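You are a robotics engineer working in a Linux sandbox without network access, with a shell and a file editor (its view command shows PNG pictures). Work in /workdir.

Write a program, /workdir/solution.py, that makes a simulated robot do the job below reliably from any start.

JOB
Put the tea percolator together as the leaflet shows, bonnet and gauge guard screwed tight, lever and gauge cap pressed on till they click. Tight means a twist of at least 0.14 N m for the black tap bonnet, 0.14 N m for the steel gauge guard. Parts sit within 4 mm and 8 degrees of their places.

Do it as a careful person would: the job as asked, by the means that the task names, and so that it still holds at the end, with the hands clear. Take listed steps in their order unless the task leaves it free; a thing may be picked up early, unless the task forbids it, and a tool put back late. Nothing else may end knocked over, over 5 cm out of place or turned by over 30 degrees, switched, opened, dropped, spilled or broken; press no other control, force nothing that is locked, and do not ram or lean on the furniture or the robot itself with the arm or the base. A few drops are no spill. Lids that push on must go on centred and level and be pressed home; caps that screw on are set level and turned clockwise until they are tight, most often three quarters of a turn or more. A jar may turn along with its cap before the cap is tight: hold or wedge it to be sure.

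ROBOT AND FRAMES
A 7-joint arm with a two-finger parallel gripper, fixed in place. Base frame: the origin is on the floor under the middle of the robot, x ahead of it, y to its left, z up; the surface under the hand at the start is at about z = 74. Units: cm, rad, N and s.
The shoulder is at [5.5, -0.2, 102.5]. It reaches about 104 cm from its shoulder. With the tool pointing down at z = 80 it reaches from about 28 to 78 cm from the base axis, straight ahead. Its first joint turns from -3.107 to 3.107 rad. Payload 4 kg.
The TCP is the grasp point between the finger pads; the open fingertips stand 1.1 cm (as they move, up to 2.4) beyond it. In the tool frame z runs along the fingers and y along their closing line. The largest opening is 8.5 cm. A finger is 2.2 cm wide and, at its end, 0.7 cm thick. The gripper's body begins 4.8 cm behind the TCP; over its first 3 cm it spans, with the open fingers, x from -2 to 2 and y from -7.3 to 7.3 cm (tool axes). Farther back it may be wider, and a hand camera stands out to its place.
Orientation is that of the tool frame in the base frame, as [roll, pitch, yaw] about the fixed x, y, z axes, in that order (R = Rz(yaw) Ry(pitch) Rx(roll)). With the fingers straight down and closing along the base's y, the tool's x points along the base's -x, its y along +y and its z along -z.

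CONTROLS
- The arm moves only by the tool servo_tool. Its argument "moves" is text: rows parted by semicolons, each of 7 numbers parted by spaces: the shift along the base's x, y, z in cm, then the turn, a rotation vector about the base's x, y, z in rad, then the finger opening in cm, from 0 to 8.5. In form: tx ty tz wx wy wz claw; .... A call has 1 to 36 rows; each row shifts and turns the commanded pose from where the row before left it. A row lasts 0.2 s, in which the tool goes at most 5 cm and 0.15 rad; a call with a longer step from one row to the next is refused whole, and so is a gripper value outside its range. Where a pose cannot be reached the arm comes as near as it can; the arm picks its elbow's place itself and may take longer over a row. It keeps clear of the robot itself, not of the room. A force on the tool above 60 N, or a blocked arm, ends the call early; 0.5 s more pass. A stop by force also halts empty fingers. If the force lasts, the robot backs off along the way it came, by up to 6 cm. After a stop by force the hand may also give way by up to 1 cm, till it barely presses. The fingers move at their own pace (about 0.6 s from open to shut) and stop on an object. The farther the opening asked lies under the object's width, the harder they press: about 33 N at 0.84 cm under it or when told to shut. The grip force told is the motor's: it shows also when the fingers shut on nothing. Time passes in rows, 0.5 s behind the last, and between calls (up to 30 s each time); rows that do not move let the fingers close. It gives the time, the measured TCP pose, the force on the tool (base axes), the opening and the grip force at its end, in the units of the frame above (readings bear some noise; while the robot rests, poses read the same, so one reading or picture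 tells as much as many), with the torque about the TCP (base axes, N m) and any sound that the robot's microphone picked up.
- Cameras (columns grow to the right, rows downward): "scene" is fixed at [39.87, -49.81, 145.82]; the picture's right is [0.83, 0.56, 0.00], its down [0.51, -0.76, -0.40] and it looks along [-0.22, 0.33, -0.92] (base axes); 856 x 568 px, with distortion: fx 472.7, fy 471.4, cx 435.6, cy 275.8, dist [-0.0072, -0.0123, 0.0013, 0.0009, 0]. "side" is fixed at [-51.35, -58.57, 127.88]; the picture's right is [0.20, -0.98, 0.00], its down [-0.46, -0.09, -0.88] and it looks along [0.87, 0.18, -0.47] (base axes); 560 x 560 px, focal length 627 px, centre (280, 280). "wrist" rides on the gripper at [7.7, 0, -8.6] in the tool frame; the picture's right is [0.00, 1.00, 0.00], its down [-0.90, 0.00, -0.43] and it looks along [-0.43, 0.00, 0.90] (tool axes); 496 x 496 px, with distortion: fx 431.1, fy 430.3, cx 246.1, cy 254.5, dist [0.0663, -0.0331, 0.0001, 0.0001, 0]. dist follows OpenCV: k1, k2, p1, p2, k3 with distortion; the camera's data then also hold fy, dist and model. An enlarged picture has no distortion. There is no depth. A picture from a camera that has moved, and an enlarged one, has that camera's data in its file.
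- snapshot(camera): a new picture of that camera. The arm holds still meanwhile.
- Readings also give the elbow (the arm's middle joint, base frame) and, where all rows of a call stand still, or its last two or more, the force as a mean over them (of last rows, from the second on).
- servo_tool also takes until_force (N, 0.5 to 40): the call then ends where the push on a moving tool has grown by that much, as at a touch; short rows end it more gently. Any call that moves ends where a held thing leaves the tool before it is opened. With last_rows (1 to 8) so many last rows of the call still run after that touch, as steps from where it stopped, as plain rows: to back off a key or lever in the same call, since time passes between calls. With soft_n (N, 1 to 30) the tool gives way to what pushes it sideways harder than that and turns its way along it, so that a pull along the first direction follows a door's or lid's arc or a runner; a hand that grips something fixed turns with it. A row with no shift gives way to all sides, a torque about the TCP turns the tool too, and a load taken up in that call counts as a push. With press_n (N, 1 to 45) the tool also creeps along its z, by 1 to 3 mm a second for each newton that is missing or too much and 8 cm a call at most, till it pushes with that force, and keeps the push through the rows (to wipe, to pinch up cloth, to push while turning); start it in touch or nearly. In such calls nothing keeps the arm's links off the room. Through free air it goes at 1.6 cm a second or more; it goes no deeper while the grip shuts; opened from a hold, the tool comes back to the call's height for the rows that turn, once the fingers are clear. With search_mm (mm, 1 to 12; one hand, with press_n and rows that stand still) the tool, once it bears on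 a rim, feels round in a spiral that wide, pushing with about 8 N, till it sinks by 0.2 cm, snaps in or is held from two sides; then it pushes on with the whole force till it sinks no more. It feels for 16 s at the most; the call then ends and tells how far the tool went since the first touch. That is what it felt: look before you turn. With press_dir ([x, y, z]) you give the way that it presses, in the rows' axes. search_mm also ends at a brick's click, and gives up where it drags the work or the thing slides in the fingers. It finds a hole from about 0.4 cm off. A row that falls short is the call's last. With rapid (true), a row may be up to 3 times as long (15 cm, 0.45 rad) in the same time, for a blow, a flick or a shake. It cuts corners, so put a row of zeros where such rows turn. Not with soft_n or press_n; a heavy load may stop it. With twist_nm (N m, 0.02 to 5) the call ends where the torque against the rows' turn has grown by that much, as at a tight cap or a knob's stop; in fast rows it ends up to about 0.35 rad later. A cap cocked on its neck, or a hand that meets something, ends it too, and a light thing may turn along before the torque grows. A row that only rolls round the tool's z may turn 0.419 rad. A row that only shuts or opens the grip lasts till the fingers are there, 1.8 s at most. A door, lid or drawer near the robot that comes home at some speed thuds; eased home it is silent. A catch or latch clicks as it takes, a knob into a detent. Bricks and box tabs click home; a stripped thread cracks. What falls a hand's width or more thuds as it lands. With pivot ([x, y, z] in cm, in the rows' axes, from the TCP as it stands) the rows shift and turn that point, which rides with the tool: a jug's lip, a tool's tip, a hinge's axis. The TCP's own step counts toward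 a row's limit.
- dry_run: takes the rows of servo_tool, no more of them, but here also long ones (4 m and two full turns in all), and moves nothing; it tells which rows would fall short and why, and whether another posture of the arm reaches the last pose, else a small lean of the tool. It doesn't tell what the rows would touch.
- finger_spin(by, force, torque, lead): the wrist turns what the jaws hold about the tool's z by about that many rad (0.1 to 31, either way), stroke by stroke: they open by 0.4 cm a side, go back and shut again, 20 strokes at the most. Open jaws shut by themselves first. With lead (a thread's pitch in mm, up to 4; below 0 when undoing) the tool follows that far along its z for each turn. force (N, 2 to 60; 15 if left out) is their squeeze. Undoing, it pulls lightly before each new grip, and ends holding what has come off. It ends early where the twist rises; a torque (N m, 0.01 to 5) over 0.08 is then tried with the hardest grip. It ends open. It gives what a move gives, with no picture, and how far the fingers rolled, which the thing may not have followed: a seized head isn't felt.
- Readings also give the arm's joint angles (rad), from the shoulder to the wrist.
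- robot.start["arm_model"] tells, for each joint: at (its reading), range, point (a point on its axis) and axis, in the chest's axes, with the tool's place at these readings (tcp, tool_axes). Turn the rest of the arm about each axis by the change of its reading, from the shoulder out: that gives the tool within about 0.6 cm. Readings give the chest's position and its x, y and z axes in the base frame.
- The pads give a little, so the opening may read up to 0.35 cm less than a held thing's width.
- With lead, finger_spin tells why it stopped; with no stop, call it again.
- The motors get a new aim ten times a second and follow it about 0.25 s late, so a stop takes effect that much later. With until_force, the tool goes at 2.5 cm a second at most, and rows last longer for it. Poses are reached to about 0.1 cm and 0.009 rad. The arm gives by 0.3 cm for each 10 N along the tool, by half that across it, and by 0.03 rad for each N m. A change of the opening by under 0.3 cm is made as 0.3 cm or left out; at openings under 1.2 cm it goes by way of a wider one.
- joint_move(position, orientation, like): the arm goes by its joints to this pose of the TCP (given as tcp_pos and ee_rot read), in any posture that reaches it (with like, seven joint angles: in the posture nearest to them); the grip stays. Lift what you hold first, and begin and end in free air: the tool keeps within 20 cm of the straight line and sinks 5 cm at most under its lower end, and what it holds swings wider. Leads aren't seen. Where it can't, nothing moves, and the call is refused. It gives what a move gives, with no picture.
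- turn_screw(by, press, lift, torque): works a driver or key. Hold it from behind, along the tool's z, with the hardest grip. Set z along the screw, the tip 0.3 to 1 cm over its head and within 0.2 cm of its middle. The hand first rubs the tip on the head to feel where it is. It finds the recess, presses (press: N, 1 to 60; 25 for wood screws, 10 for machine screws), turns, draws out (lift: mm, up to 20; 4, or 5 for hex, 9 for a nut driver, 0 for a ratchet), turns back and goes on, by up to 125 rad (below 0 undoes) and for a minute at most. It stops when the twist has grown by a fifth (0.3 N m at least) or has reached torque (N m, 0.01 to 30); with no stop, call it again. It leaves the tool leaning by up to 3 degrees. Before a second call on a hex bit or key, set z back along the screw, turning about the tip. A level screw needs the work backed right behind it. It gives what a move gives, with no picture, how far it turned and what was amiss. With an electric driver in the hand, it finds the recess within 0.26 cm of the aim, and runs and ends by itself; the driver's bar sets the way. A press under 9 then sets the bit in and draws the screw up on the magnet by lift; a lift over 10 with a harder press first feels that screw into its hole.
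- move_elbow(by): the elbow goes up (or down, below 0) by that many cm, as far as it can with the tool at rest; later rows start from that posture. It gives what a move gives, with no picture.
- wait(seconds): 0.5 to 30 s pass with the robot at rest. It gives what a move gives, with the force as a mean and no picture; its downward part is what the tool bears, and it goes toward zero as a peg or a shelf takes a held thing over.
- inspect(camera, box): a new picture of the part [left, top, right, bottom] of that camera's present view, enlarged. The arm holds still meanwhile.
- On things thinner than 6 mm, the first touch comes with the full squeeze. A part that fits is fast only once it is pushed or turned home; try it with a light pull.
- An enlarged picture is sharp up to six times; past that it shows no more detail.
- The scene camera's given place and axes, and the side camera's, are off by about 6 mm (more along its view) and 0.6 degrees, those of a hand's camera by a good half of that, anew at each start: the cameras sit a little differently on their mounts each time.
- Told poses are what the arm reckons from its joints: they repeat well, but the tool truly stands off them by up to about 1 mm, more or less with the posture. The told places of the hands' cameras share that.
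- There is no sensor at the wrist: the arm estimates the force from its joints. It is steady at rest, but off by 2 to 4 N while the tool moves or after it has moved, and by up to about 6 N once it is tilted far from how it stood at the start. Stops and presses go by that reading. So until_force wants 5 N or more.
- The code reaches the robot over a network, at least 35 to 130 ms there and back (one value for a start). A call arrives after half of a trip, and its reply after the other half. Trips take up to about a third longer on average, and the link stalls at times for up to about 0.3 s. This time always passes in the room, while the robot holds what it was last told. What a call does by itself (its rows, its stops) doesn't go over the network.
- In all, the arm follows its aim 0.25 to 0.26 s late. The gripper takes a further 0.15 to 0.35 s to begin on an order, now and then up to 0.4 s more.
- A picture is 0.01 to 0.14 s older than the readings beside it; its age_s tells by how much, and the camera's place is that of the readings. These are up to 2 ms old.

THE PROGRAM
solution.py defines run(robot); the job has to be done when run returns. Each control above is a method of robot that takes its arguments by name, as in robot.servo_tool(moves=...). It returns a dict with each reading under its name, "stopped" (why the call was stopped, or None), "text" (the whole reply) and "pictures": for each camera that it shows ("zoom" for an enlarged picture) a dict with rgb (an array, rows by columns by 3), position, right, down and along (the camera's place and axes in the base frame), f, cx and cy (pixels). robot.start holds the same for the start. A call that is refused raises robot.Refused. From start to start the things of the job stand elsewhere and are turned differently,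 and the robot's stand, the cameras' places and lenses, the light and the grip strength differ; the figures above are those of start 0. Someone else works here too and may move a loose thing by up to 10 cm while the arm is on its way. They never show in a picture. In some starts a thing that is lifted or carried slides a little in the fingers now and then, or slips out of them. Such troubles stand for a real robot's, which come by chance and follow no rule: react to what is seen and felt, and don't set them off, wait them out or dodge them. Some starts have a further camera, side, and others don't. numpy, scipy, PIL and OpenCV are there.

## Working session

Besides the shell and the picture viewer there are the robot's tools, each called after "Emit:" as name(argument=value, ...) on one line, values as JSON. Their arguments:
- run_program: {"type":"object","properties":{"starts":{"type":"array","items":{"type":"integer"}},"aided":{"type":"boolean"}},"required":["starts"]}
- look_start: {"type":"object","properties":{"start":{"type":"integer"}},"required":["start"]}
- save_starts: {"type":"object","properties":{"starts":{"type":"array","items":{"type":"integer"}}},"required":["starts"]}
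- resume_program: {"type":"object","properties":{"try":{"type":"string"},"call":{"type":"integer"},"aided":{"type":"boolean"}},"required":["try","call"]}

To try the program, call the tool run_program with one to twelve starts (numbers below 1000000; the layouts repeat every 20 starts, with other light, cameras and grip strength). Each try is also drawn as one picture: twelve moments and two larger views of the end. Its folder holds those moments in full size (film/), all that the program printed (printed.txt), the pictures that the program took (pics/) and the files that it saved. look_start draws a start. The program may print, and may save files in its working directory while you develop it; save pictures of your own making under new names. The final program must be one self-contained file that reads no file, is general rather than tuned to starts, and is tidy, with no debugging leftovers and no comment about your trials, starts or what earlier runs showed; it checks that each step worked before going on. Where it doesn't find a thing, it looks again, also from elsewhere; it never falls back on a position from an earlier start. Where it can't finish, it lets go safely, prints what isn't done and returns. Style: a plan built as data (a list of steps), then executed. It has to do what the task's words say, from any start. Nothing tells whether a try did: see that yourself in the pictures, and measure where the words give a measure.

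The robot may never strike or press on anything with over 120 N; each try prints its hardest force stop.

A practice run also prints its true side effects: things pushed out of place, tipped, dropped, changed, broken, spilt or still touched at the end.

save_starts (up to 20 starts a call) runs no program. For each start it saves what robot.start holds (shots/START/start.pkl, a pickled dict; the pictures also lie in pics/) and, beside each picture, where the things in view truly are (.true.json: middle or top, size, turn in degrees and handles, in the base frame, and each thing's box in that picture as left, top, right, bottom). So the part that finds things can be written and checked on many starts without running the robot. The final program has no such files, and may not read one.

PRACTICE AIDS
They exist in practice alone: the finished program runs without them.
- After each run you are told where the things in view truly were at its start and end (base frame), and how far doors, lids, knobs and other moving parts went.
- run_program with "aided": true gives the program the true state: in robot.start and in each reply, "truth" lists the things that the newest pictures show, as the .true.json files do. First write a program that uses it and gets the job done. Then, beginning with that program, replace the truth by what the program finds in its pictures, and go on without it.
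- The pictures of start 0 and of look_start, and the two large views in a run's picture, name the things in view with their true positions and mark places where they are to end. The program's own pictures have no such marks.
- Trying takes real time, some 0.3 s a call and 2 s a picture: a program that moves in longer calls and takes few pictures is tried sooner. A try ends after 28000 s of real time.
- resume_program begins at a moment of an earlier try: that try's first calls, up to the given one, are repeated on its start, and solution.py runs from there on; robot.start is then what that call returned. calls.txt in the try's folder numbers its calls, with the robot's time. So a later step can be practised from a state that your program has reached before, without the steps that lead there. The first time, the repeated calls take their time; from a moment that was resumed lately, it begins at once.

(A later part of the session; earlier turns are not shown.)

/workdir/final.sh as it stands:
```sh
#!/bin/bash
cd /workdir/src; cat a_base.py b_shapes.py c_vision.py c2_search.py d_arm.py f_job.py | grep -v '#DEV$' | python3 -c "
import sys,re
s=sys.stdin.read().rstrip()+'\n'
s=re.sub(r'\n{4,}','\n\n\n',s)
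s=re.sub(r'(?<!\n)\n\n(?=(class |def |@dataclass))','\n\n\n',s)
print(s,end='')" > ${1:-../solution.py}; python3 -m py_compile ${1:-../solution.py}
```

Emit:
run_program(starts=[250,251,252,253,254,255,256,257,258,259], aided=true)

```text
start 250: the program ran to its end; ended at 1339 s after 645 calls; force stops 0; side effects: none; picture: runs/057_start250/film.png
truly, at the start (base frame, cm): tea percolator middle [37.8, -25.1, 85.2], turned -135.0 degrees; white valve cup middle [35.9, -48.4, 75.9], turned -134.0 degrees; brass plunger middle [17.2, -31.8, 77.2], turned -134.0 degrees; orange gauge seal middle [21.7, -62.9, 75.2], turned -134.0 degrees; clear gauge tube middle [13.0, -36.2, 78.7], turned -134.0 degrees; steel riser stem middle [5.6, -44.3, 80.8], turned -134.0 degrees; steel tea basket middle [69.7, -6.9, 76.4], turned 48.0 degrees; steel basket cover middle [62.1, -19.8, 75.7], turned 91.0 degrees; percolator lid middle [55.4, -2.0, 76.8], turned -132.0 degrees; grey drip pan middle [25.2, -44.4, 75.4], turned -134.0 degrees; black tap bonnet middle [30.4, -53.5, 75.8], turned -134.0 degrees; red tap lever middle [26.0, -58.3, 77.5], turned -134.0 degrees; steel gauge guard middle [14.3, -46.4, 78.9], turned -134.0 degrees; blue gauge cap middle [9.7, -51.2, 75.9], turned -134.0 degrees; teal parts tray middle [60.6, -6.6, 74.7], turned -132.0 degrees
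truly, at the end (base frame, cm): tea percolator middle [37.7, -25.0, 85.2], turned -135.0 degrees; white valve cup middle [29.9, -17.3, 85.7], turned -119.0 degrees; brass plunger middle [30.0, -17.3, 87.8], turned -89.0 degrees; orange gauge seal middle [34.3, -21.5, 86.0], turned -62.0 degrees; clear gauge tube middle [34.2, -21.7, 91.1], turned -103.0 degrees; steel riser stem middle [42.5, -29.9, 88.4], turned -90.0 degrees; steel tea basket middle [42.6, -29.9, 91.5], turned 37.0 degrees; steel basket cover middle [42.5, -29.9, 94.2], turned 91.0 degrees; percolator lid middle [42.6, -30.0, 98.1], turned -162.0 degrees; grey drip pan middle [30.0, -17.2, 75.8], turned -135.0 degrees; black tap bonnet middle [29.9, -17.3, 86.6], turned -59.0 degrees; red tap lever middle [29.9, -17.3, 91.1], turned -134.0 degrees; steel gauge guard middle [34.2, -21.6, 89.3], turned -102.0 degrees; blue gauge cap middle [34.2, -21.6, 94.5], turned -104.0 degrees
drip pan: it has slipped out; trying again
DROPPED drip pan [ 22.5 -47.1 102.3] [] # 56
SLID stem [ 0.01 -0.    0.53] [ 0.03 -0.01  0.53] 1 # 459
basket: it has slipped out; trying again
DROPPED basket [ 67.7  -6.4 104.4] [] # 481
basket: its seat is not felt; trying again
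SLID basket [ 0.05 -0.    0.55] [0.07 0.07 0.3 ] 0 # 548
real 758 calls 645 q3 2.67 jumps 1 lid [-0.25  0.07  0.  ] tilt 0 yaw 0 age 0;

start 251: the program ran to its end; ended at 1063 s after 540 calls; force stops 0; side effects: none; picture: runs/057_start251/film.png
truly, at the start (base frame, cm): tea percolator middle [34.3, -28.6, 85.2], turned -135.0 degrees; white valve cup middle [32.2, -52.0, 75.9], turned -135.0 degrees; brass plunger middle [13.8, -35.0, 77.2], turned -135.0 degrees; orange gauge seal middle [17.6, -66.1, 75.2], turned -135.0 degrees; clear gauge tube middle [9.6, -39.2, 78.7], turned -135.0 degrees; steel riser stem middle [2.0, -47.2, 80.8], turned -135.0 degrees; steel tea basket middle [68.7, -10.0, 76.4], turned 12.0 degrees; steel basket cover middle [61.6, -21.3, 75.7], turned 132.0 degrees; percolator lid middle [50.9, -5.6, 76.8], turned -135.0 degrees; grey drip pan middle [21.6, -47.7, 75.4], turned -135.0 degrees; black tap bonnet middle [26.5, -56.9, 75.8], turned -135.0 degrees; red tap lever middle [22.1, -61.7, 77.5], turned -135.0 degrees; steel gauge guard middle [10.6, -49.5, 78.9], turned -135.0 degrees; blue gauge cap middle [5.9, -54.2, 75.9], turned -135.0 degrees; teal parts tray middle [55.9, -10.6, 74.7], turned -135.0 degrees
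truly, at the end (base frame, cm): tea percolator middle [34.2, -28.6, 85.2], turned -135.0 degrees; white valve cup middle [26.4, -21.0, 85.7], turned -134.0 degrees; brass plunger middle [26.4, -20.9, 87.8], turned -103.0 degrees; orange gauge seal middle [30.8, -25.2, 86.0], turned -120.0 degrees; clear gauge tube middle [30.8, -25.2, 91.1], turned -120.0 degrees; steel riser stem middle [39.0, -33.4, 88.4], turned -90.0 degrees; steel tea basket middle [38.9, -33.4, 91.5], turned -21.0 degrees; percolator lid middle [39.1, -33.4, 98.1], turned -165.0 degrees; grey drip pan middle [26.4, -21.0, 75.8], turned -134.0 degrees; black tap bonnet middle [26.4, -20.9, 86.6], turned -150.0 degrees; red tap lever middle [26.4, -20.9, 91.1], turned -135.0 degrees; steel gauge guard middle [30.7, -25.2, 89.3], turned -110.0 degrees; blue gauge cap middle [30.7, -25.2, 94.5], turned -90.0 degrees
SLID drip pan [-0.05  0.    0.24] [-0.07 -0.    0.2 ] 3 # 60
valve cup: it is not between the fingers; trying again
real 655 calls 540 q3 2.87 jumps 1

start 252: the program ran to its end; ended at 825 s after 490 calls; force stops 0; side effects: none; picture: runs/057_start252/film.png
truly, at the start (base frame, cm): tea percolator middle [40.4, -0.7, 85.2], turned -92.0 degrees; white valve cup middle [54.5, -19.0, 75.9], turned -90.0 degrees; brass plunger middle [29.5, -20.0, 77.2], turned -90.0 degrees; orange gauge seal middle [54.2, -39.3, 75.2], turned -90.0 degrees; clear gauge tube middle [29.5, -26.0, 78.7], turned -90.0 degrees; steel riser stem middle [29.8, -37.0, 80.8], turned -90.0 degrees; steel tea basket middle [52.5, 37.5, 76.4], turned -84.0 degrees; steel basket cover middle [54.1, 23.6, 75.7], turned -84.0 degrees; percolator lid middle [35.9, 28.6, 76.8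], turned -84.0 degrees; grey drip pan middle [44.0, -23.5, 75.4], turned -90.0 degrees; black tap bonnet middle [54.0, -26.5, 75.8], turned -90.0 degrees; red tap lever middle [54.2, -33.0, 77.5], turned -90.0 degrees; steel gauge guard middle [37.5, -32.5, 78.9], turned -90.0 degrees; blue gauge cap middle [37.5, -39.2, 75.9], turned -90.0 degrees; teal parts tray middle [42.0, -29.0, 75.1], turned -90.0 degrees; teal parts tray middle [42.8, 29.4, 74.7], turned -84.0 degrees
truly, at the end (base frame, cm): tea percolator middle [40.4, -0.7, 85.2], turned -92.0 degrees; white valve cup middle [29.4, -0.3, 85.7], turned -73.0 degrees; brass plunger middle [29.4, -0.4, 87.8], turned -60.0 degrees; orange gauge seal middle [35.6, -0.5, 86.0], turned -60.0 degrees; clear gauge tube middle [35.4, -0.5, 91.1], turned -45.0 degrees; steel riser stem middle [47.3, -0.8, 88.4], turned -30.0 degrees; steel tea basket middle [47.2, -0.8, 91.5], turned -113.0 degrees; steel basket cover middle [47.3, -0.8, 94.2], turned -99.0 degrees; percolator lid middle [47.3, -0.8, 98.1], turned -129.0 degrees; grey drip pan middle [29.5, -0.2, 75.8], turned -92.0 degrees; black tap bonnet middle [29.5, -0.3, 86.6], turned -120.0 degrees; red tap lever middle [29.5, -0.3, 91.1], turned -90.0 degrees; steel gauge guard middle [35.6, -0.5, 89.3], turned -44.0 degrees; blue gauge cap middle [35.6, -0.5, 94.5], turned -45.0 degrees
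real 546 calls 490 q3 2.43 jumps 1

start 253: the program ran to its end; ended at 818 s after 489 calls; force stops 0; side effects: none; picture: runs/057_start253/film.png
truly, at the start (base frame, cm): tea percolator middle [36.0, -37.0, 85.2], turned -132.0 degrees; white valve cup middle [32.2, -59.0, 75.9], turned -135.0 degrees; brass plunger middle [13.8, -42.1, 77.2], turned -135.0 degrees; orange gauge seal middle [17.6, -73.2, 75.2], turned -135.0 degrees; clear gauge tube middle [9.6, -46.3, 78.7], turned -135.0 degrees; steel riser stem middle [2.0, -54.3, 80.8], turned -135.0 degrees; steel tea basket middle [68.7, -17.0, 76.4], turned 38.0 degrees; steel basket cover middle [57.7, -30.5, 75.7], turned -150.0 degrees; percolator lid middle [50.9, -12.7, 76.8], turned -135.0 degrees; grey drip pan middle [21.6, -54.8, 75.4], turned -135.0 degrees; black tap bonnet middle [26.5, -64.0, 75.8], turned -135.0 degrees; red tap lever middle [22.1, -68.7, 77.5], turned -135.0 degrees; steel gauge guard middle [10.6, -56.6, 78.9], turned -135.0 degrees; blue gauge cap middle [5.9, -61.3, 75.9], turned -135.0 degrees; teal parts tray middle [16.3, -57.3, 75.1], turned -135.0 degrees
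truly, at the end (base frame, cm): tea percolator middle [36.0, -37.0, 85.2], turned -132.0 degrees; white valve cup middle [27.9, -29.7, 85.7], turned -136.0 degrees; brass plunger middle [27.9, -29.7, 87.8], turned -120.0 degrees; orange gauge seal middle [32.4, -33.8, 86.0], turned -105.0 degrees; clear gauge tube middle [32.4, -33.8, 91.1], turned -120.0 degrees; steel riser stem middle [41.1, -41.6, 88.4], turned -105.0 degrees; steel tea basket middle [41.0, -41.6, 91.5], turned 8.0 degrees; steel basket cover middle [41.0, -41.7, 94.2], turned -164.0 degrees; percolator lid middle [41.0, -41.7, 98.1], turned -165.0 degrees; grey drip pan middle [28.0, -29.6, 75.8], turned -132.0 degrees; black tap bonnet middle [27.9, -29.7, 86.6], turned -120.0 degrees; red tap lever middle [27.9, -29.7, 91.1], turned -132.0 degrees; steel gauge guard middle [32.4, -33.8, 89.3], turned -119.0 degrees; blue gauge cap middle [32.4, -33.8, 94.5], turned -105.0 degrees
real 549 calls 489 q3 1.69 jumps 0

start 254: the program ran to its end; ended at 1292 s after 636 calls; force stops 0; side effects: none; picture: runs/057_start254/film.png
truly, at the start (base frame, cm): tea percolator middle [42.7, -0.7, 85.2], turned -89.0 degrees; white valve cup middle [54.5, -19.0, 75.9], turned -90.0 degrees; brass plunger middle [29.5, -20.0, 77.2], turned -90.0 degrees; orange gauge seal middle [54.2, -39.3, 75.2], turned -90.0 degrees; clear gauge tube middle [29.5, -26.0, 78.7], turned -90.0 degrees; steel riser stem middle [29.8, -37.0, 80.8], turned -90.0 degrees; steel tea basket middle [52.5, 34.4, 76.4], turned -88.0 degrees; steel basket cover middle [54.3, 19.7, 75.7], turned -149.0 degrees; percolator lid middle [35.2, 26.8, 76.8], turned -88.0 degrees; grey drip pan middle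 [44.0, -23.5, 75.4], turned -90.0 degrees; black tap bonnet middle [54.0, -26.5, 75.8], turned -90.0 degrees; red tap lever middle [54.2, -33.0, 77.5], turned -90.0 degrees; steel gauge guard middle [37.5, -32.5, 78.9], turned -90.0 degrees; blue gauge cap middle [37.5, -39.2, 75.9], turned -90.0 degrees; teal parts tray middle [42.0, -29.0, 75.1], turned -90.0 degrees
truly, at the end (base frame, cm): tea percolator middle [42.7, -0.7, 85.2], turned -90.0 degrees; brass plunger middle [31.8, -0.6, 87.8], turned -61.0 degrees; clear gauge tube middle [37.7, -0.6, 91.1], turned -45.0 degrees; steel riser stem middle [49.6, -0.6, 88.4], turned -30.0 degrees; steel tea basket middle [49.6, -0.6, 91.5], turned -112.0 degrees; steel basket cover middle [49.6, -0.6, 94.2], turned -164.0 degrees; percolator lid middle [49.6, -0.7, 98.1], turned -133.0 degrees; grey drip pan middle [31.7, -0.6, 75.8], turned -91.0 degrees; black tap bonnet middle [31.8, -0.6, 86.6], turned -75.0 degrees; red tap lever middle [31.8, -0.6, 91.1], turned -89.0 degrees; steel gauge guard middle [37.9, -0.6, 89.3], turned -44.0 degrees; blue gauge cap middle [37.9, -0.6, 94.5], turned -45.0 degrees
drip pan: it has slipped out; trying again
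DROPPED drip pan [ 44.1 -19.6  94.4] [] # 56
drip pan: it does not go in; trying again
SLID drip pan [ 0.06 -0.   -0.4 ] [ 0.04  0.01 -0.38] 4 # 205
SLID lever [ 0.04 -0.    0.3 ] [ 0.11 -0.03  0.25] 0 # 369
SLID guard [-0.06  0.    0.36] [-0.13  0.07  0.3 ] 1 # 433
SLID basket [-0.    0.    0.55] [0.04 0.05 0.45] 0 # 580
real 737 calls 636 q3 2.22 jumps 0

start 255: the program ran to its end; ended at 819 s after 483 calls; force stops 0; side effects: none; picture: runs/057_start255/film.png
truly, at the start (base frame, cm): tea percolator middle [30.7, -32.1, 85.2], turned -135.0 degrees; white valve cup middle [28.2, -56.2, 75.9], turned -137.0 degrees; brass plunger middle [10.3, -38.7, 77.2], turned -137.0 degrees; orange gauge seal middle [13.3, -70.0, 75.2], turned -137.0 degrees; clear gauge tube middle [6.0, -42.9, 78.7], turned -137.0 degrees; steel riser stem middle [-1.8, -50.6, 80.8], turned -137.0 degrees; steel tea basket middle [65.5, -13.2, 76.4], turned 160.0 degrees; steel basket cover middle [55.9, -26.1, 75.7], turned -132.0 degrees; percolator lid middle [47.6, -9.1, 76.8], turned -132.0 degrees; grey drip pan middle [17.7, -51.7, 75.4], turned -137.0 degrees; black tap bonnet middle [22.4, -61.0, 75.8], turned -137.0 degrees; red tap lever middle [17.9, -65.6, 77.5], turned -137.0 degrees; steel gauge guard middle [6.7, -53.1, 78.9], turned -137.0 degrees; blue gauge cap middle [1.9, -57.8, 75.9], turned -137.0 degrees; teal parts tray middle [12.4, -54.0, 75.1], turned -137.0 degrees; teal parts tray middle [52.8, -13.8, 74.7], turned -132.0 degrees
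truly, at the end (base frame, cm): tea percolator middle [30.7, -32.1, 85.2], turned -135.0 degrees; white valve cup middle [23.0, -24.4, 85.7], turned -136.0 degrees; brass plunger middle [22.9, -24.4, 87.8], turned -125.0 degrees; orange gauge seal middle [27.2, -28.6, 86.0], turned -122.0 degrees; clear gauge tube middle [27.2, -28.6, 91.1], turned -108.0 degrees; steel riser stem middle [35.6, -36.9, 88.4], turned -107.0 degrees; steel tea basket middle [35.6, -36.9, 91.5], turned 130.0 degrees; steel basket cover middle [35.7, -36.9, 94.2], turned -147.0 degrees; percolator lid middle [35.6, -37.0, 98.1], turned -162.0 degrees; grey drip pan middle [23.1, -24.4, 75.8], turned -135.0 degrees; black tap bonnet middle [23.0, -24.4, 86.6], turned -121.0 degrees; red tap lever middle [23.0, -24.4, 91.1], turned -135.0 degrees; steel gauge guard middle [27.3, -28.7, 89.3], turned -107.0 degrees; blue gauge cap middle [27.3, -28.7, 94.5], turned -106.0 degrees
real 542 calls 483 q3 1.77 jumps 0

start 256: the program ran to its end; ended at 831 s after 485 calls; force stops 0; side effects: none; picture: runs/057_start256/film.png
truly, at the start (base frame, cm): tea percolator middle [38.6, -33.6, 85.2], turned -136.0 degrees; white valve cup middle [35.7, -55.5, 75.9], turned -135.0 degrees; brass plunger middle [17.3, -38.5, 77.2], turned -135.0 degrees; orange gauge seal middle [21.2, -69.6, 75.2], turned -135.0 degrees; clear gauge tube middle [13.1, -42.8, 78.7], turned -135.0 degrees; steel riser stem middle [5.5, -50.8, 80.8], turned -135.0 degrees; steel tea basket middle [73.0, -16.1, 76.4], turned -139.0 degrees; steel basket cover middle [62.4, -25.4, 75.7], turned -139.0 degrees; percolator lid middle [56.1, -7.6, 76.8], turned -139.0 degrees; grey drip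 pan middle [25.1, -51.3, 75.4], turned -135.0 degrees; black tap bonnet middle [30.1, -60.4, 75.8], turned -135.0 degrees; red tap lever middle [25.6, -65.2, 77.5], turned -135.0 degrees; steel gauge guard middle [14.2, -53.0, 78.9], turned -135.0 degrees; blue gauge cap middle [9.4, -57.8, 75.9], turned -135.0 degrees
truly, at the end (base frame, cm): tea percolator middle [38.6, -33.6, 85.2], turned -136.0 degrees; white valve cup middle [31.0, -25.8, 85.7], turned -120.0 degrees; brass plunger middle [31.0, -25.8, 87.8], turned -105.0 degrees; orange gauge seal middle [35.3, -30.1, 86.0], turned -105.0 degrees; clear gauge tube middle [35.3, -30.1, 91.1], turned -105.0 degrees; steel riser stem middle [43.3, -38.5, 88.4], turned -89.0 degrees; steel tea basket middle [43.3, -38.5, 91.5], turned -168.0 degrees; steel basket cover middle [43.3, -38.6, 94.2], turned -154.0 degrees; percolator lid middle [43.4, -38.6, 98.1], turned -169.0 degrees; grey drip pan middle [31.0, -25.7, 75.8], turned -135.0 degrees; black tap bonnet middle [31.0, -25.7, 86.6], turned -120.0 degrees; red tap lever middle [31.0, -25.7, 91.1], turned -134.0 degrees; steel gauge guard middle [35.2, -30.1, 89.3], turned -105.0 degrees; blue gauge cap middle [35.2, -30.1, 94.5], turned -105.0 degrees
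real 519 calls 485 q3 1.75 jumps 0

start 257: the program ran to its end; ended at 812 s after 473 calls; force stops 0; side effects: none; picture: runs/057_start257/film.png
truly, at the start (base frame, cm): tea percolator middle [39.5, -6.0, 85.2], turned -90.0 degrees; white valve cup middle [54.5, -24.0, 75.9], turned -90.0 degrees; brass plunger middle [29.5, -25.0, 77.2], turned -90.0 degrees; orange gauge seal middle [54.2, -44.3, 75.2], turned -90.0 degrees; clear gauge tube middle [29.5, -31.0, 78.7], turned -90.0 degrees; steel riser stem middle [29.8, -42.0, 80.8], turned -90.0 degrees; steel tea basket middle [50.1, 33.5, 76.4], turned -45.0 degrees; steel basket cover middle [53.9, 18.2, 75.7], turned -84.0 degrees; percolator lid middle [35.7, 23.1, 76.8], turned -84.0 degrees; grey drip pan middle [44.0, -28.5, 75.4], turned -90.0 degrees; black tap bonnet middle [54.0, -31.5, 75.8], turned -90.0 degrees; red tap lever middle [54.2, -38.0, 77.5], turned -90.0 degrees; steel gauge guard middle [37.5, -37.5, 78.9], turned -90.0 degrees; blue gauge cap middle [37.5, -44.2, 75.9], turned -90.0 degrees; teal parts tray middle [42.0, -34.0, 75.1], turned -90.0 degrees
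truly, at the end (base frame, cm): tea percolator middle [39.4, -6.0, 85.2], turned -90.0 degrees; white valve cup middle [28.4, -5.9, 85.7], turned -91.0 degrees; brass plunger middle [28.5, -5.9, 87.8], turned -60.0 degrees; clear gauge tube middle [34.4, -6.0, 91.1], turned -60.0 degrees; steel riser stem middle [46.3, -5.9, 88.4], turned -45.0 degrees; steel tea basket middle [46.3, -5.9, 91.5], turned -67.0 degrees; steel basket cover middle [46.3, -6.0, 94.2], turned -102.0 degrees; percolator lid middle [46.3, -5.9, 98.1], turned -113.0 degrees; grey drip pan middle [28.5, -5.9, 75.8], turned -90.0 degrees; black tap bonnet middle [28.4, -5.9, 86.6], turned -15.0 degrees; red tap lever middle [28.4, -5.9, 91.1], turned -90.0 degrees; steel gauge guard middle [34.5, -6.0, 89.3], turned -59.0 degrees; blue gauge cap middle [34.5, -6.0, 94.5], turned -60.0 degrees
SLID basket [0.02 0.   0.52] [-0.07  0.02  0.45] 1 # 418
real 561 calls 473 q3 2.64 jumps 1

start 258: the program ran to its end; ended at 1122 s after 539 calls; force stops 0; side effects: none; picture: runs/057_start258/film.png
truly, at the start (base frame, cm): tea percolator middle [39.5, -11.0, 85.2], turned -90.0 degrees; white valve cup middle [54.4, -28.2, 75.9], turned -88.0 degrees; brass plunger middle [29.5, -30.2, 77.2], turned -88.0 degrees; orange gauge seal middle [54.9, -48.5, 75.2], turned -88.0 degrees; clear gauge tube middle [29.7, -36.2, 78.7], turned -88.0 degrees; steel riser stem middle [30.5, -47.2, 80.8], turned -88.0 degrees; steel tea basket middle [53.0, 26.4, 76.4], turned -91.0 degrees; steel basket cover middle [52.8, 12.4, 75.7], turned -91.0 degrees; percolator lid middle [35.4, 19.7, 76.8], turned -91.0 degrees; grey drip pan middle [44.1, -33.1, 75.4], turned -88.0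 degrees; black tap bonnet middle [54.2, -35.7, 75.8], turned -88.0 degrees; red tap lever middle [54.7, -42.2, 77.5], turned -88.0 degrees; steel gauge guard middle [38.0, -42.4, 78.9], turned -88.0 degrees; blue gauge cap middle [38.3, -49.1, 75.9], turned -88.0 degrees; teal parts tray middle [42.3, -38.7, 75.1], turned -88.0 degrees
truly, at the end (base frame, cm): tea percolator middle [39.4, -11.0, 85.2], turned -90.0 degrees; white valve cup middle [28.4, -11.0, 85.7], turned -87.0 degrees; brass plunger middle [28.4, -11.0, 87.8], turned -74.0 degrees; orange gauge seal middle [34.6, -11.1, 86.0], turned -76.0 degrees; clear gauge tube middle [34.5, -11.0, 91.1], turned -73.0 degrees; steel riser stem middle [46.2, -11.0, 88.4], turned -43.0 degrees; steel tea basket middle [46.1, -11.0, 91.5], turned -135.0 degrees; steel basket cover middle [46.2, -11.1, 94.2], turned -121.0 degrees; percolator lid middle [46.3, -11.1, 98.1], turned -136.0 degrees; grey drip pan middle [28.5, -11.0, 75.8], turned -90.0 degrees; black tap bonnet middle [28.5, -11.0, 86.6], turned -86.0 degrees; red tap lever middle [28.5, -11.0, 91.1], turned -89.0 degrees; steel gauge guard middle [34.6, -11.0, 89.3], turned -72.0 degrees; blue gauge cap middle [34.6, -11.0, 94.5], turned -73.0 degrees
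drip pan: it is not where it was; trying again
real 666 calls 539 q3 2.21 jumps 0

start 259: the program ran to its end; ended at 829 s after 488 calls; force stops 0; side effects: none; picture: runs/057_start259/film.png
truly, at the start (base frame, cm): tea percolator middle [41.3, 9.2, 85.2], turned -90.0 degrees; white valve cup middle [54.5, -9.0, 75.9], turned -90.0 degrees; brass plunger middle [29.5, -10.0, 77.2], turned -90.0 degrees; orange gauge seal middle [54.2, -29.3, 75.2], turned -90.0 degrees; clear gauge tube middle [29.5, -16.0, 78.7], turned -90.0 degrees; steel riser stem middle [29.8, -27.0, 80.8], turned -90.0 degrees; steel tea basket middle [51.2, 46.1, 76.4], turned -64.0 degrees; steel basket cover middle [52.7, 32.5, 75.7], turned -30.0 degrees; percolator lid middle [35.1, 38.5, 76.8], turned -84.0 degrees; grey drip pan middle [44.0, -13.5, 75.4], turned -90.0 degrees; black tap bonnet middle [54.0, -16.5, 75.8], turned -90.0 degrees; red tap lever middle [54.2, -23.0, 77.5], turned -90.0 degrees; steel gauge guard middle [37.5, -22.5, 78.9], turned -90.0 degrees; blue gauge cap middle [37.5, -29.2, 75.9], turned -90.0 degrees; teal parts tray middle [42.0, -19.0, 75.1], turned -90.0 degrees
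truly, at the end (base frame, cm): tea percolator middle [41.3, 9.2, 85.2], turned -90.0 degrees; white valve cup middle [30.4, 9.1, 85.7], turned -75.0 degrees; brass plunger middle [30.3, 9.1, 87.8], turned -31.0 degrees; orange gauge seal middle [36.5, 9.1, 86.0], turned -45.0 degrees; clear gauge tube middle [36.4, 9.0, 91.1], turned -44.0 degrees; steel riser stem middle [48.1, 9.2, 88.4], turned -30.0 degrees; steel tea basket middle [48.1, 9.2, 91.5], turned -97.0 degrees; steel basket cover middle [48.2, 9.3, 94.2], turned -45.0 degrees; percolator lid middle [48.2, 9.3, 98.1], turned -114.0 degrees; grey drip pan middle [30.4, 9.1, 75.8], turned -90.0 degrees; black tap bonnet middle [30.3, 9.1, 86.6], turned -15.0 degrees; red tap lever middle [30.3, 9.1, 91.1], turned -89.0 degrees; steel gauge guard middle [36.4, 9.1, 89.3], turned -38.0 degrees; blue gauge cap middle [36.4, 9.1, 94.5], turned -30.0 degrees
SLID lever [-0.01 -0.    0.42] [ 0.03 -0.04  0.35] 0 # 224
real 523 calls 488 q3 2.25 jumps 1
```

View /workdir/runs/057_start250/film.png

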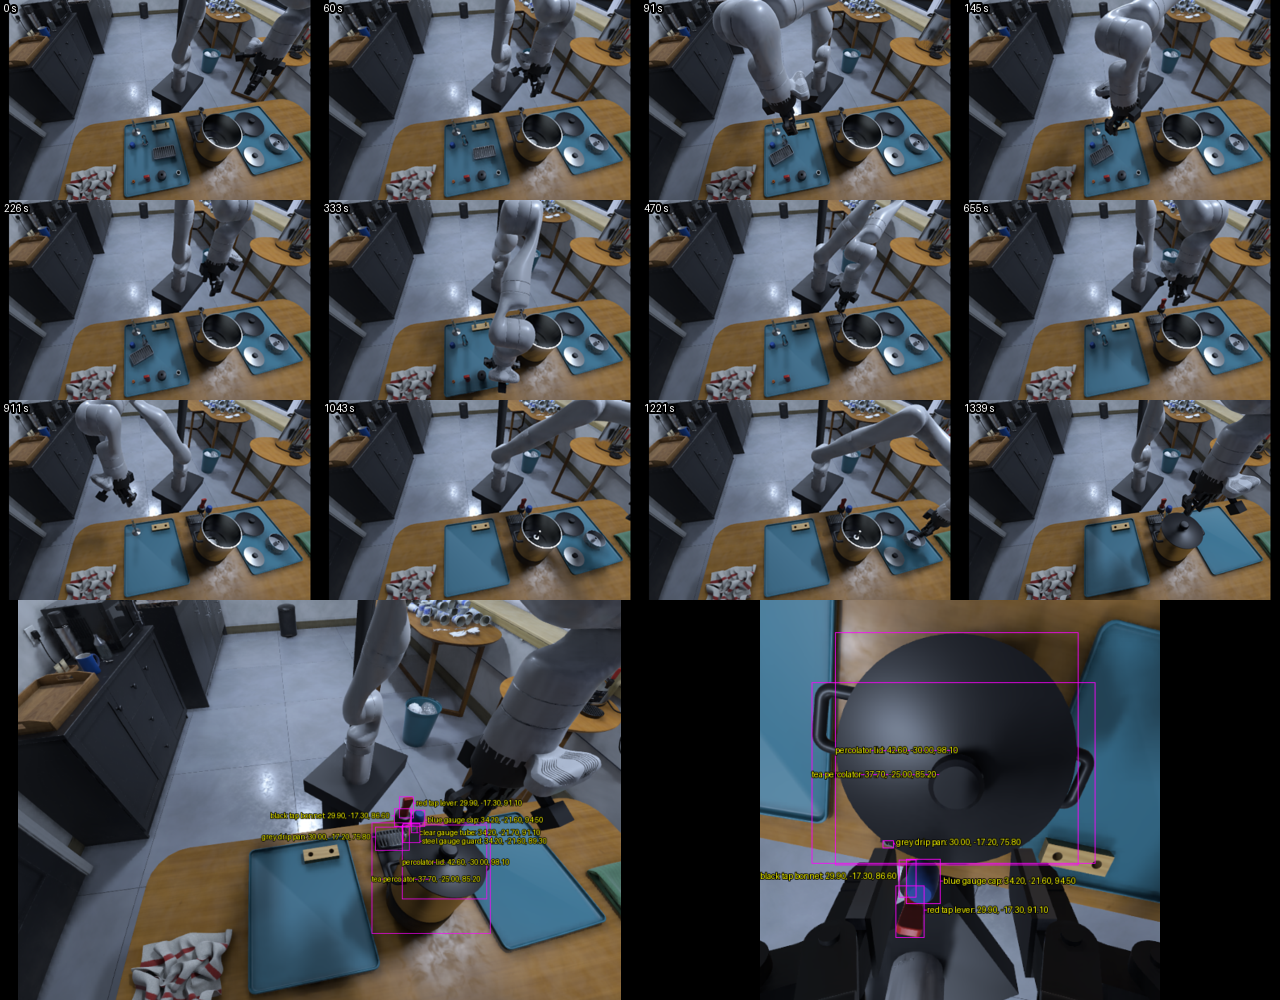

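```bash
cd /workdir; ./final.sh; wc -l solution.py; grep -nE "LOG|#DEV|truth|time\." solution.py; python3 -m pyflakes solution.py 2>&1 | head; sed -n 1,340p solution.py
```

```text
1749 solution.py
python3.13: No module named pyflakes
"""Puts the tea percolator together in the order of its leaflet. Units: cm, rad, N."""
from copy import copy
from dataclasses import dataclass, field, replace
from functools import cached_property
from itertools import product

import cv2
import numpy as np
from scipy.optimize import least_squares
from scipy.spatial.distance import cdist
from scipy.spatial.transform import Rotation

UP = np.array([0., 0., 1.])


class Trouble(Exception):
    """Something did not go as it should; the step may be tried again."""


class Stuck(Exception):
    """A step cannot be finished."""


def ranked(scored):
    return sorted(scored, key=lambda item: -item[0])


def best(scored):
    return ranked(scored)[0]


def turn(vector):
    return Rotation.from_rotvec(vector).as_matrix()


def turn_between(start, end):
    return Rotation.from_matrix(end @ start.T).as_rotvec()


def wrap(angle):
    return (angle + np.pi) % (2 * np.pi) - np.pi


def heading(vector):
    return np.arctan2(vector[1], vector[0])


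def tool(azimuth, lean=0.):
    """Fingers down, the hand camera on the side `azimuth`, the hand leaning to that side."""
    return turn(azimuth * UP) @ turn([0, lean, 0]) @ np.diag([1., -1, -1])


# An outline is an array of edge points, each with the edge's direction.


def line(a, b, n=12):
    a, b = np.array(a, float), np.array(b, float)
    along = (np.arange(n)[:, None] + .5) / n
    return np.hstack([a + along * (b - a), np.tile((b - a) / np.linalg.norm(b - a), (n, 1))])


def circle(r, z, n=48):
    t = (np.arange(n) + .5) / n * 2 * np.pi
    return np.stack([r * np.cos(t), r * np.sin(t), z + 0 * t, -np.sin(t), np.cos(t), 0 * t], 1)


def polygon(corners, n=12):
    return np.vstack([line(a, b, n) for a, b in zip(corners, corners[1:] + corners[:1])])


def rectangle(x, y, z, n=12):
    return polygon([(x, y, z), (-x, y, z), (-x, -y, z), (x, -y, z)], n)


def placed(outline, p, R=np.eye(3)):
    return np.hstack([outline[:, :3] @ R.T + p, outline[:, 3:] @ R.T])


def sight_lines(points, eye):
    """Points on the way from each point to the eye."""
    ray = eye - points
    ray /= np.linalg.norm(ray, axis=1, keepdims=True)
    return points[:, None] + ray[:, None] * np.geomspace(.06, 16, 48)[:, None]


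@dataclass
class Shape:
    """A turned part, as (radius, height) from its foot up, with further rings and edges on it."""
    profile: list
    rings: list = ()
    edges: np.ndarray = field(default_factory=lambda: np.zeros((0, 6)))
    tint: tuple = (.31, .36)        # the shares of red and of blue in its colour
    round: bool = True
    reversible: bool = False

    @property
    def height(self):
        return max(self.profile[-1][1], self.edges[:, 2].max(initial=0))

    @property
    def radius(self):
        return max(max(r for r, _ in self.profile), np.hypot(*self.edges[:, :2].T).max(initial=0))

    @property
    def reach(self):
        return np.hypot(self.radius, self.height / 2)

    @property
    def squat(self):
        """Whether it is too wide to fall over."""
        return self.radius > self.height

    def radius_at(self, height):
        r, z = np.array(self.profile).T
        return np.interp(height, z + 1e-4 * np.arange(len(z)), r, 0, 0)

    def spine(self):
        """Points along it, a millimetre apart, and half its width at each."""
        heights = np.arange(.05, self.height, .1)
        return np.outer(heights, UP), self.radius_at(heights)

    def holds(self, points):
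        return np.hypot(points[..., 0], points[..., 1]) < self.radius_at(points[..., 2]) - .012

    def all_edges(self, eye):
        edges = [circle(r, z) for r, z in [*self.profile, *self.rings]] + [self.edges]
        for (r0, z0), (r1, z1) in zip(self.profile, self.profile[1:]):
            if z1 - z0 > .5:
                cosine = (r0 + (eye[2] - z0) * (r1 - r0) / (z1 - z0)) / (np.hypot(*eye[:2]) + 1e-6)
                for side in (1, -1) if abs(cosine) < .98 else ():
                    a = heading(eye) + side * np.arccos(cosine)
                    out = np.array([np.cos(a), np.sin(a), 0])
                    edges.append(line(r0 * out + z0 * UP, r1 * out + z1 * UP, int(min(24, 4 + 5 * (z1 - z0)))))
        return np.vstack(edges)

    def outline(self, eye):
        """The edges that show from `eye`, in the shape's own frame."""
        edges = self.all_edges(eye)
        return edges[~self.holds(sight_lines(edges[:, :3], eye)).any(1)]

    def skin(self):
        rings = [circle(r0 + t * (r1 - r0), z0 + t * (z1 - z0), int(12 + 8 * max(r0, r1)))
                 for (r0, z0), (r1, z1) in zip(self.profile, self.profile[1:])
                 for t in np.linspace(0, 1, 2 + int(np.hypot(r1 - r0, z1 - z0)))]
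        return np.vstack(rings + [self.edges])[:, :3]

    def rests(self):
        """The turns in which it may come to rest, each with the height of its middle."""
        def height(R):
            return R[2, 2] * self.height / 2 - (self.skin() @ R[2]).min()

        lying = [min((turn((0, tilt, 0)) @ turn(roll * UP) for tilt in np.radians(range(88, 102))), key=height)
                 for roll in np.arange(1 if self.round else 4) * np.pi / 4]
        turns = [np.eye(3)] if self.squat else [np.eye(3), turn((0, np.pi, 0)), *lying]
        return [(R, height(R)) for R in turns]


class Lever(Shape):
    """A cone with a flat blade on it, whose faces look along x."""

    def holds(self, points):
        x, y, z = np.abs(points[..., 0]), np.abs(points[..., 1]), points[..., 2]
        return super().holds(points) | ((x < .4) & (y < .85 + .1 * (z - 2.7)) & (z > 2.7) & (z < 6.1))


class Pan(Shape):
    """A flat box with slats across it, long along y."""

    def spine(self):
        return line((0, -5.5, 1), (0, 5.5, 1), 110)[:, :3], np.full(110, 2.8)

    def holds(self, points):
        return (np.abs(points - UP) < (2.7, 5.4, .95)).all(-1)

    def outline(self, eye):
        """From above its rim. From below its silhouette: the rim where a wall shows, else the rounded foot."""
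        if eye[2] > 1:
            return self.edges
        edges = pan_rim(2.79, 5.49, 2, .8)
        out = np.abs(edges[:, [4, 3, 5]]) * np.sign(edges[:, :3])
        slant = np.arctan2(((eye - edges[:, :3]) * out).sum(1, keepdims=True), -eye[2])
        edges[:, :3] += (slant < 0) * (.45 * ((np.cos(slant) - 1) * out + (np.sin(slant) + 1) * UP) - 2 * UP)
        return edges

    def skin(self):
        return np.vstack([self.edges, pan_rim(2.6, 5.3, 0, .8)])[:, :3]

    def rests(self):
        return [(np.eye(3), 1.), (turn((np.pi, 0, 0)), 1.)]


def blade():
    sides = [line((x, .9 * s, 2.8), (x, 1.25 * s, 5.8), 12) for x in (-.47, .47) for s in (1, -1)]
    return np.vstack(sides + [rectangle(.47, .95, 6.2, 10)])


def pan_rim(x, y, z, r):
    corner = placed(circle(r, z, 28)[:7], (x - r, y - r, 0))
    quarter = np.vstack([corner, line((x, 0, z), (x, y - r, z), 7), line((0, y, z), (x - r, y, z), 6)])
    return np.vstack([quarter * (a, b, 1, a, b, 1) for a in (1, -1) for b in (1, -1)])


SHAPES = {
    'drip pan': Pan([(0, 0), (0, 2)], edges=np.vstack([pan_rim(2.79, 5.49, 2, .8), pan_rim(2.52, 5.22, 2, .55)]),
                    round=False),
    'valve cup': Shape([(.8, 0), (.97, .3), (.97, 3)], [(.79, 3)]),
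    'plunger': Shape([(.6, 0), (.6, 2), (.4, 2), (.4, 5.45), (.3, 5.6)], tint=(.44, .19)),
    'bonnet': Shape([(2, 0), (2, 2.16), (1.86, 2.53)], [(.47, 2.75), (1.66, 0)]),
    'lever': Lever([(1.2, 0), (.93, 2.7)], edges=blade(), tint=(.6, .2), round=False),
    'seal': Shape([(.52, 0), (.6, .11), (.61, 1.46), (.5, 1.6)], [(.29, 1.6)], tint=(.54, .16), reversible=True),
    'guard': Shape([(1.5, 0), (1.49, 1.56), (1.05, 1.89), (1.03, 8.94), (.97, 9)], [(.84, 9)], tint=(.27, .4)),
    'tube': Shape([(.6, 0), (.6, 8.5), (.52, 8.6)], [(.39, 8.6)], tint=(.28, .37), reversible=True),
    'cap': Shape([(1.4, 0), (1.41, 1.24), (1.15, 2.8), (.9, 3.1)], [(1.07, 0)], tint=(.16, .57)),
    'stem': Shape([(2.4, 0), (2.4, .44), (.5, 1.37), (.5, 7.3), (1.1, 7.3), (1.1, 7.5), (.5, 7.5), (.5, 12.58),
                   (.38, 12.8)]),
    'basket': Shape([(4.52, .3), (4.52, 4)], [(4.41, 4), (.9, 4), (.56, 4)]),
    'cover': Shape([(4.7, .4), (4.7, .55), (1.08, .6), (1.08, 2.4), (.9, 2.6)]),
    'lid': Shape([(7.8, 1.16), (1.56, 2.85), (1.6, 4.57), (1.31, 4.9)]),
}
SLATS = np.vstack([line((-1.5, y, 0), (1.5, y, 0), 3) for y in np.linspace(-4, 4, 11)])
# Plunger and tube stand in a block: its top, and how far apart its holes are.
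BLOCK, HOLES = np.vstack([rectangle(5.1, y, 1.8, 16) for y in (.6, 1.8)]), 6.

# The body's frame stands on the table under the pot's axis, its x along the pipe toward the tap.
POT, GAUGE, TAP = 0., 11.65, 17.75
RIM = 22.5


@dataclass
class Thing:
    shape: Shape
    p: np.ndarray
    R: np.ndarray = field(default_factory=lambda: np.eye(3))

    def local(self, points):
        return (points - self.p) @ self.R

    def skin(self):
        return self.shape.skin() @ self.R.T + self.p

    @property
    def middle(self):
        return self.p + self.R[:, 2] * self.shape.height / 2

    @property
    def bottom(self):
        return self.skin()[:, 2].min()

    @property
    def tilt(self):
        return np.arccos(np.clip(self.R[2, 2], -1, 1))

    def moved(self, shift=0., spin=(0, 0, 0)):
        """The thing shifted, and turned about its middle."""
        R = turn(spin) @ self.R
        return Thing(self.shape, self.middle + shift - R[:, 2] * self.shape.height / 2, R)

    def tipped_to(self, tilt):
        level = np.cross(UP, self.R[:, 2])
        return self.moved(spin=level / (np.linalg.norm(level) + 1e-9) * (tilt - self.tilt))

    def reversals(self):
        """The poses that look much like this one: end for end and, unless it is round, rolled."""
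        rolls = [self.moved(spin=roll * self.R[:, 2]) for roll in np.arange(1 if self.shape.round else 4) * np.pi / 4]
        axis = UP if abs(self.R[2, 2]) < .5 else self.R[:, 0]
        return [] if self.shape.squat else rolls + [thing.moved(spin=np.pi * axis) for thing in rolls]


class Body(Shape):
    """The pot with its handles, its pipe and the plate under it."""

    def holds(self, points):
        x, y, z = points[..., 0], points[..., 1], points[..., 2]
        r = np.hypot(x, y)
        return (((r < 7.55) & ((r > 7.1) | (z < 7.9)) & (z < RIM - .2))
                | ((np.hypot(x - TAP, y) < 1.6) & (z > 8.5) & (z < 12.1))
                | ((np.hypot(y, z - 9.8) < .7) & (x > 7.5) & (x < TAP)))

    def skin(self):
        posts = [Shape([(r, low), (r, high)]).skin() + (x, 0, 0)
                 for x, r, low, high in ((POT, 7.7, 0, RIM), (TAP, 1.7, 7, 12.2), (GAUGE, 1, 8, 11.85))]
        handles = [rectangle(2.6, 10.95, z, 24)[:, :3] for z in (17.5, 19.5)]
        return np.vstack(posts + handles + [self.edges[:, :3]])


def body_edges():
    plate = [line((8, y, .6), (21.2, y, .6), 24) for y in (-6.1, 6.1)] + [line((21.35, -6, .6), (21.35, 6, .6), 24)]
    pipe = [line((GAUGE + 1.1, y, 9.8), (TAP - 1.8, y, 9.8), 10) for y in (-.8, .8)]
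    sockets = [placed(circle(r, z, 24), (x, 0, 0))
               for x, r, z in ((TAP, 1.6, 12.2), (TAP, 1.19, 12.2), (GAUGE, 1, 11.85))]
    return np.vstack(plate + pipe + sockets)


BODY = Body([(7.67, RIM - .15)], [(3.3, 8.9), (2.89, 8.9)], body_edges())


def fingertip(width):
    """How far the fingertips stand beyond the TCP."""
    return 2.4 - 5.83 + np.sqrt(5.83 ** 2 - (width / 2 - .55) ** 2)


def hand_boxes(width):
    """The hand as boxes (low corner, high corner) in the tool frame."""
    g, tip, elbow = width / 2, fingertip(width), min(6.1 + .2 * width, 7.4)
    finger = [((-1.1, g, tip - 3.75), (1.1, g + .68, tip)),
              ((-.75, g, tip - 3.75), (.75, g + 1.35, tip - .65)),
              ((-1.35, g, tip - 5.6), (1.35, g + 3, tip - 3.9)),
              ((-.6, g, tip - 7.5), (.6, (g + 3.6 + elbow) / 2, tip - 5.3)),
              ((-.6, g, -9.3), (.6, elbow, tip - 7.3)),
              ((-2, g, -10.3), (2, max(g + 1.4, 3), tip - 6.1))]
    other = [((x0, -y1, z0), (x1, -y0, z1)) for (x0, y0, z0), (x1, y1, z1) in finger]
    rest = [((-2, -4.4, -10.3), (2, 4.4, -4.8)), ((-3.75, -3.75, -35), (3.75, 3.75, -10.3)),
            ((-5.45, -1.7, -12.1), (-3.2, 1.7, -8.45)), ((6.4, -2.2, -11.7), (9.6, 2.2, -8.5)),
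            ((3.7, -1.5, -12.8), (7, 1.5, -10.3)), ((0, -4.5, -16.6), (7.5, 4.5, -14)),
            ((-5.5, -5.5, -38), (5.5, 5.5, -24))]
    return np.array(finger + other + rest)


def room(points, p, R, width):
    """The least distance between the hand and the points."""
    boxes, local = hand_boxes(width), ((points - p) @ R)[:, None]
    outside = np.maximum(boxes[:, 0] - local, local - boxes[:, 1])
    return (np.linalg.norm(np.maximum(outside, 0), axis=2) + np.minimum(outside.max(2), 0)).min(initial=9)


def hand_depths(R, width):
    """How far below the TCP each of the hand's boxes reaches."""
    return -(hand_boxes(width) * R[2]).min(1).sum(1)


def pad_edges(width):
    gap, root = width / 2 + .017, fingertip(width) - 3.72
    edges = []
    for s in (1, -1):
        edges += [line((x, s * y, root + start), (x, s * y, root + 3), 16)
                  for x, y, start in ((1.1, gap + .154, .1), (1.1, gap + .661, .1), (-1.1, gap, .9))]
        edges += [line((1.1, s * (gap + y), z), (1.1, s * (gap + .61), z), 8)
                  for y, z in ((.05, root + 3.409), (.2, root))]
    return np.vstack(edges)
```

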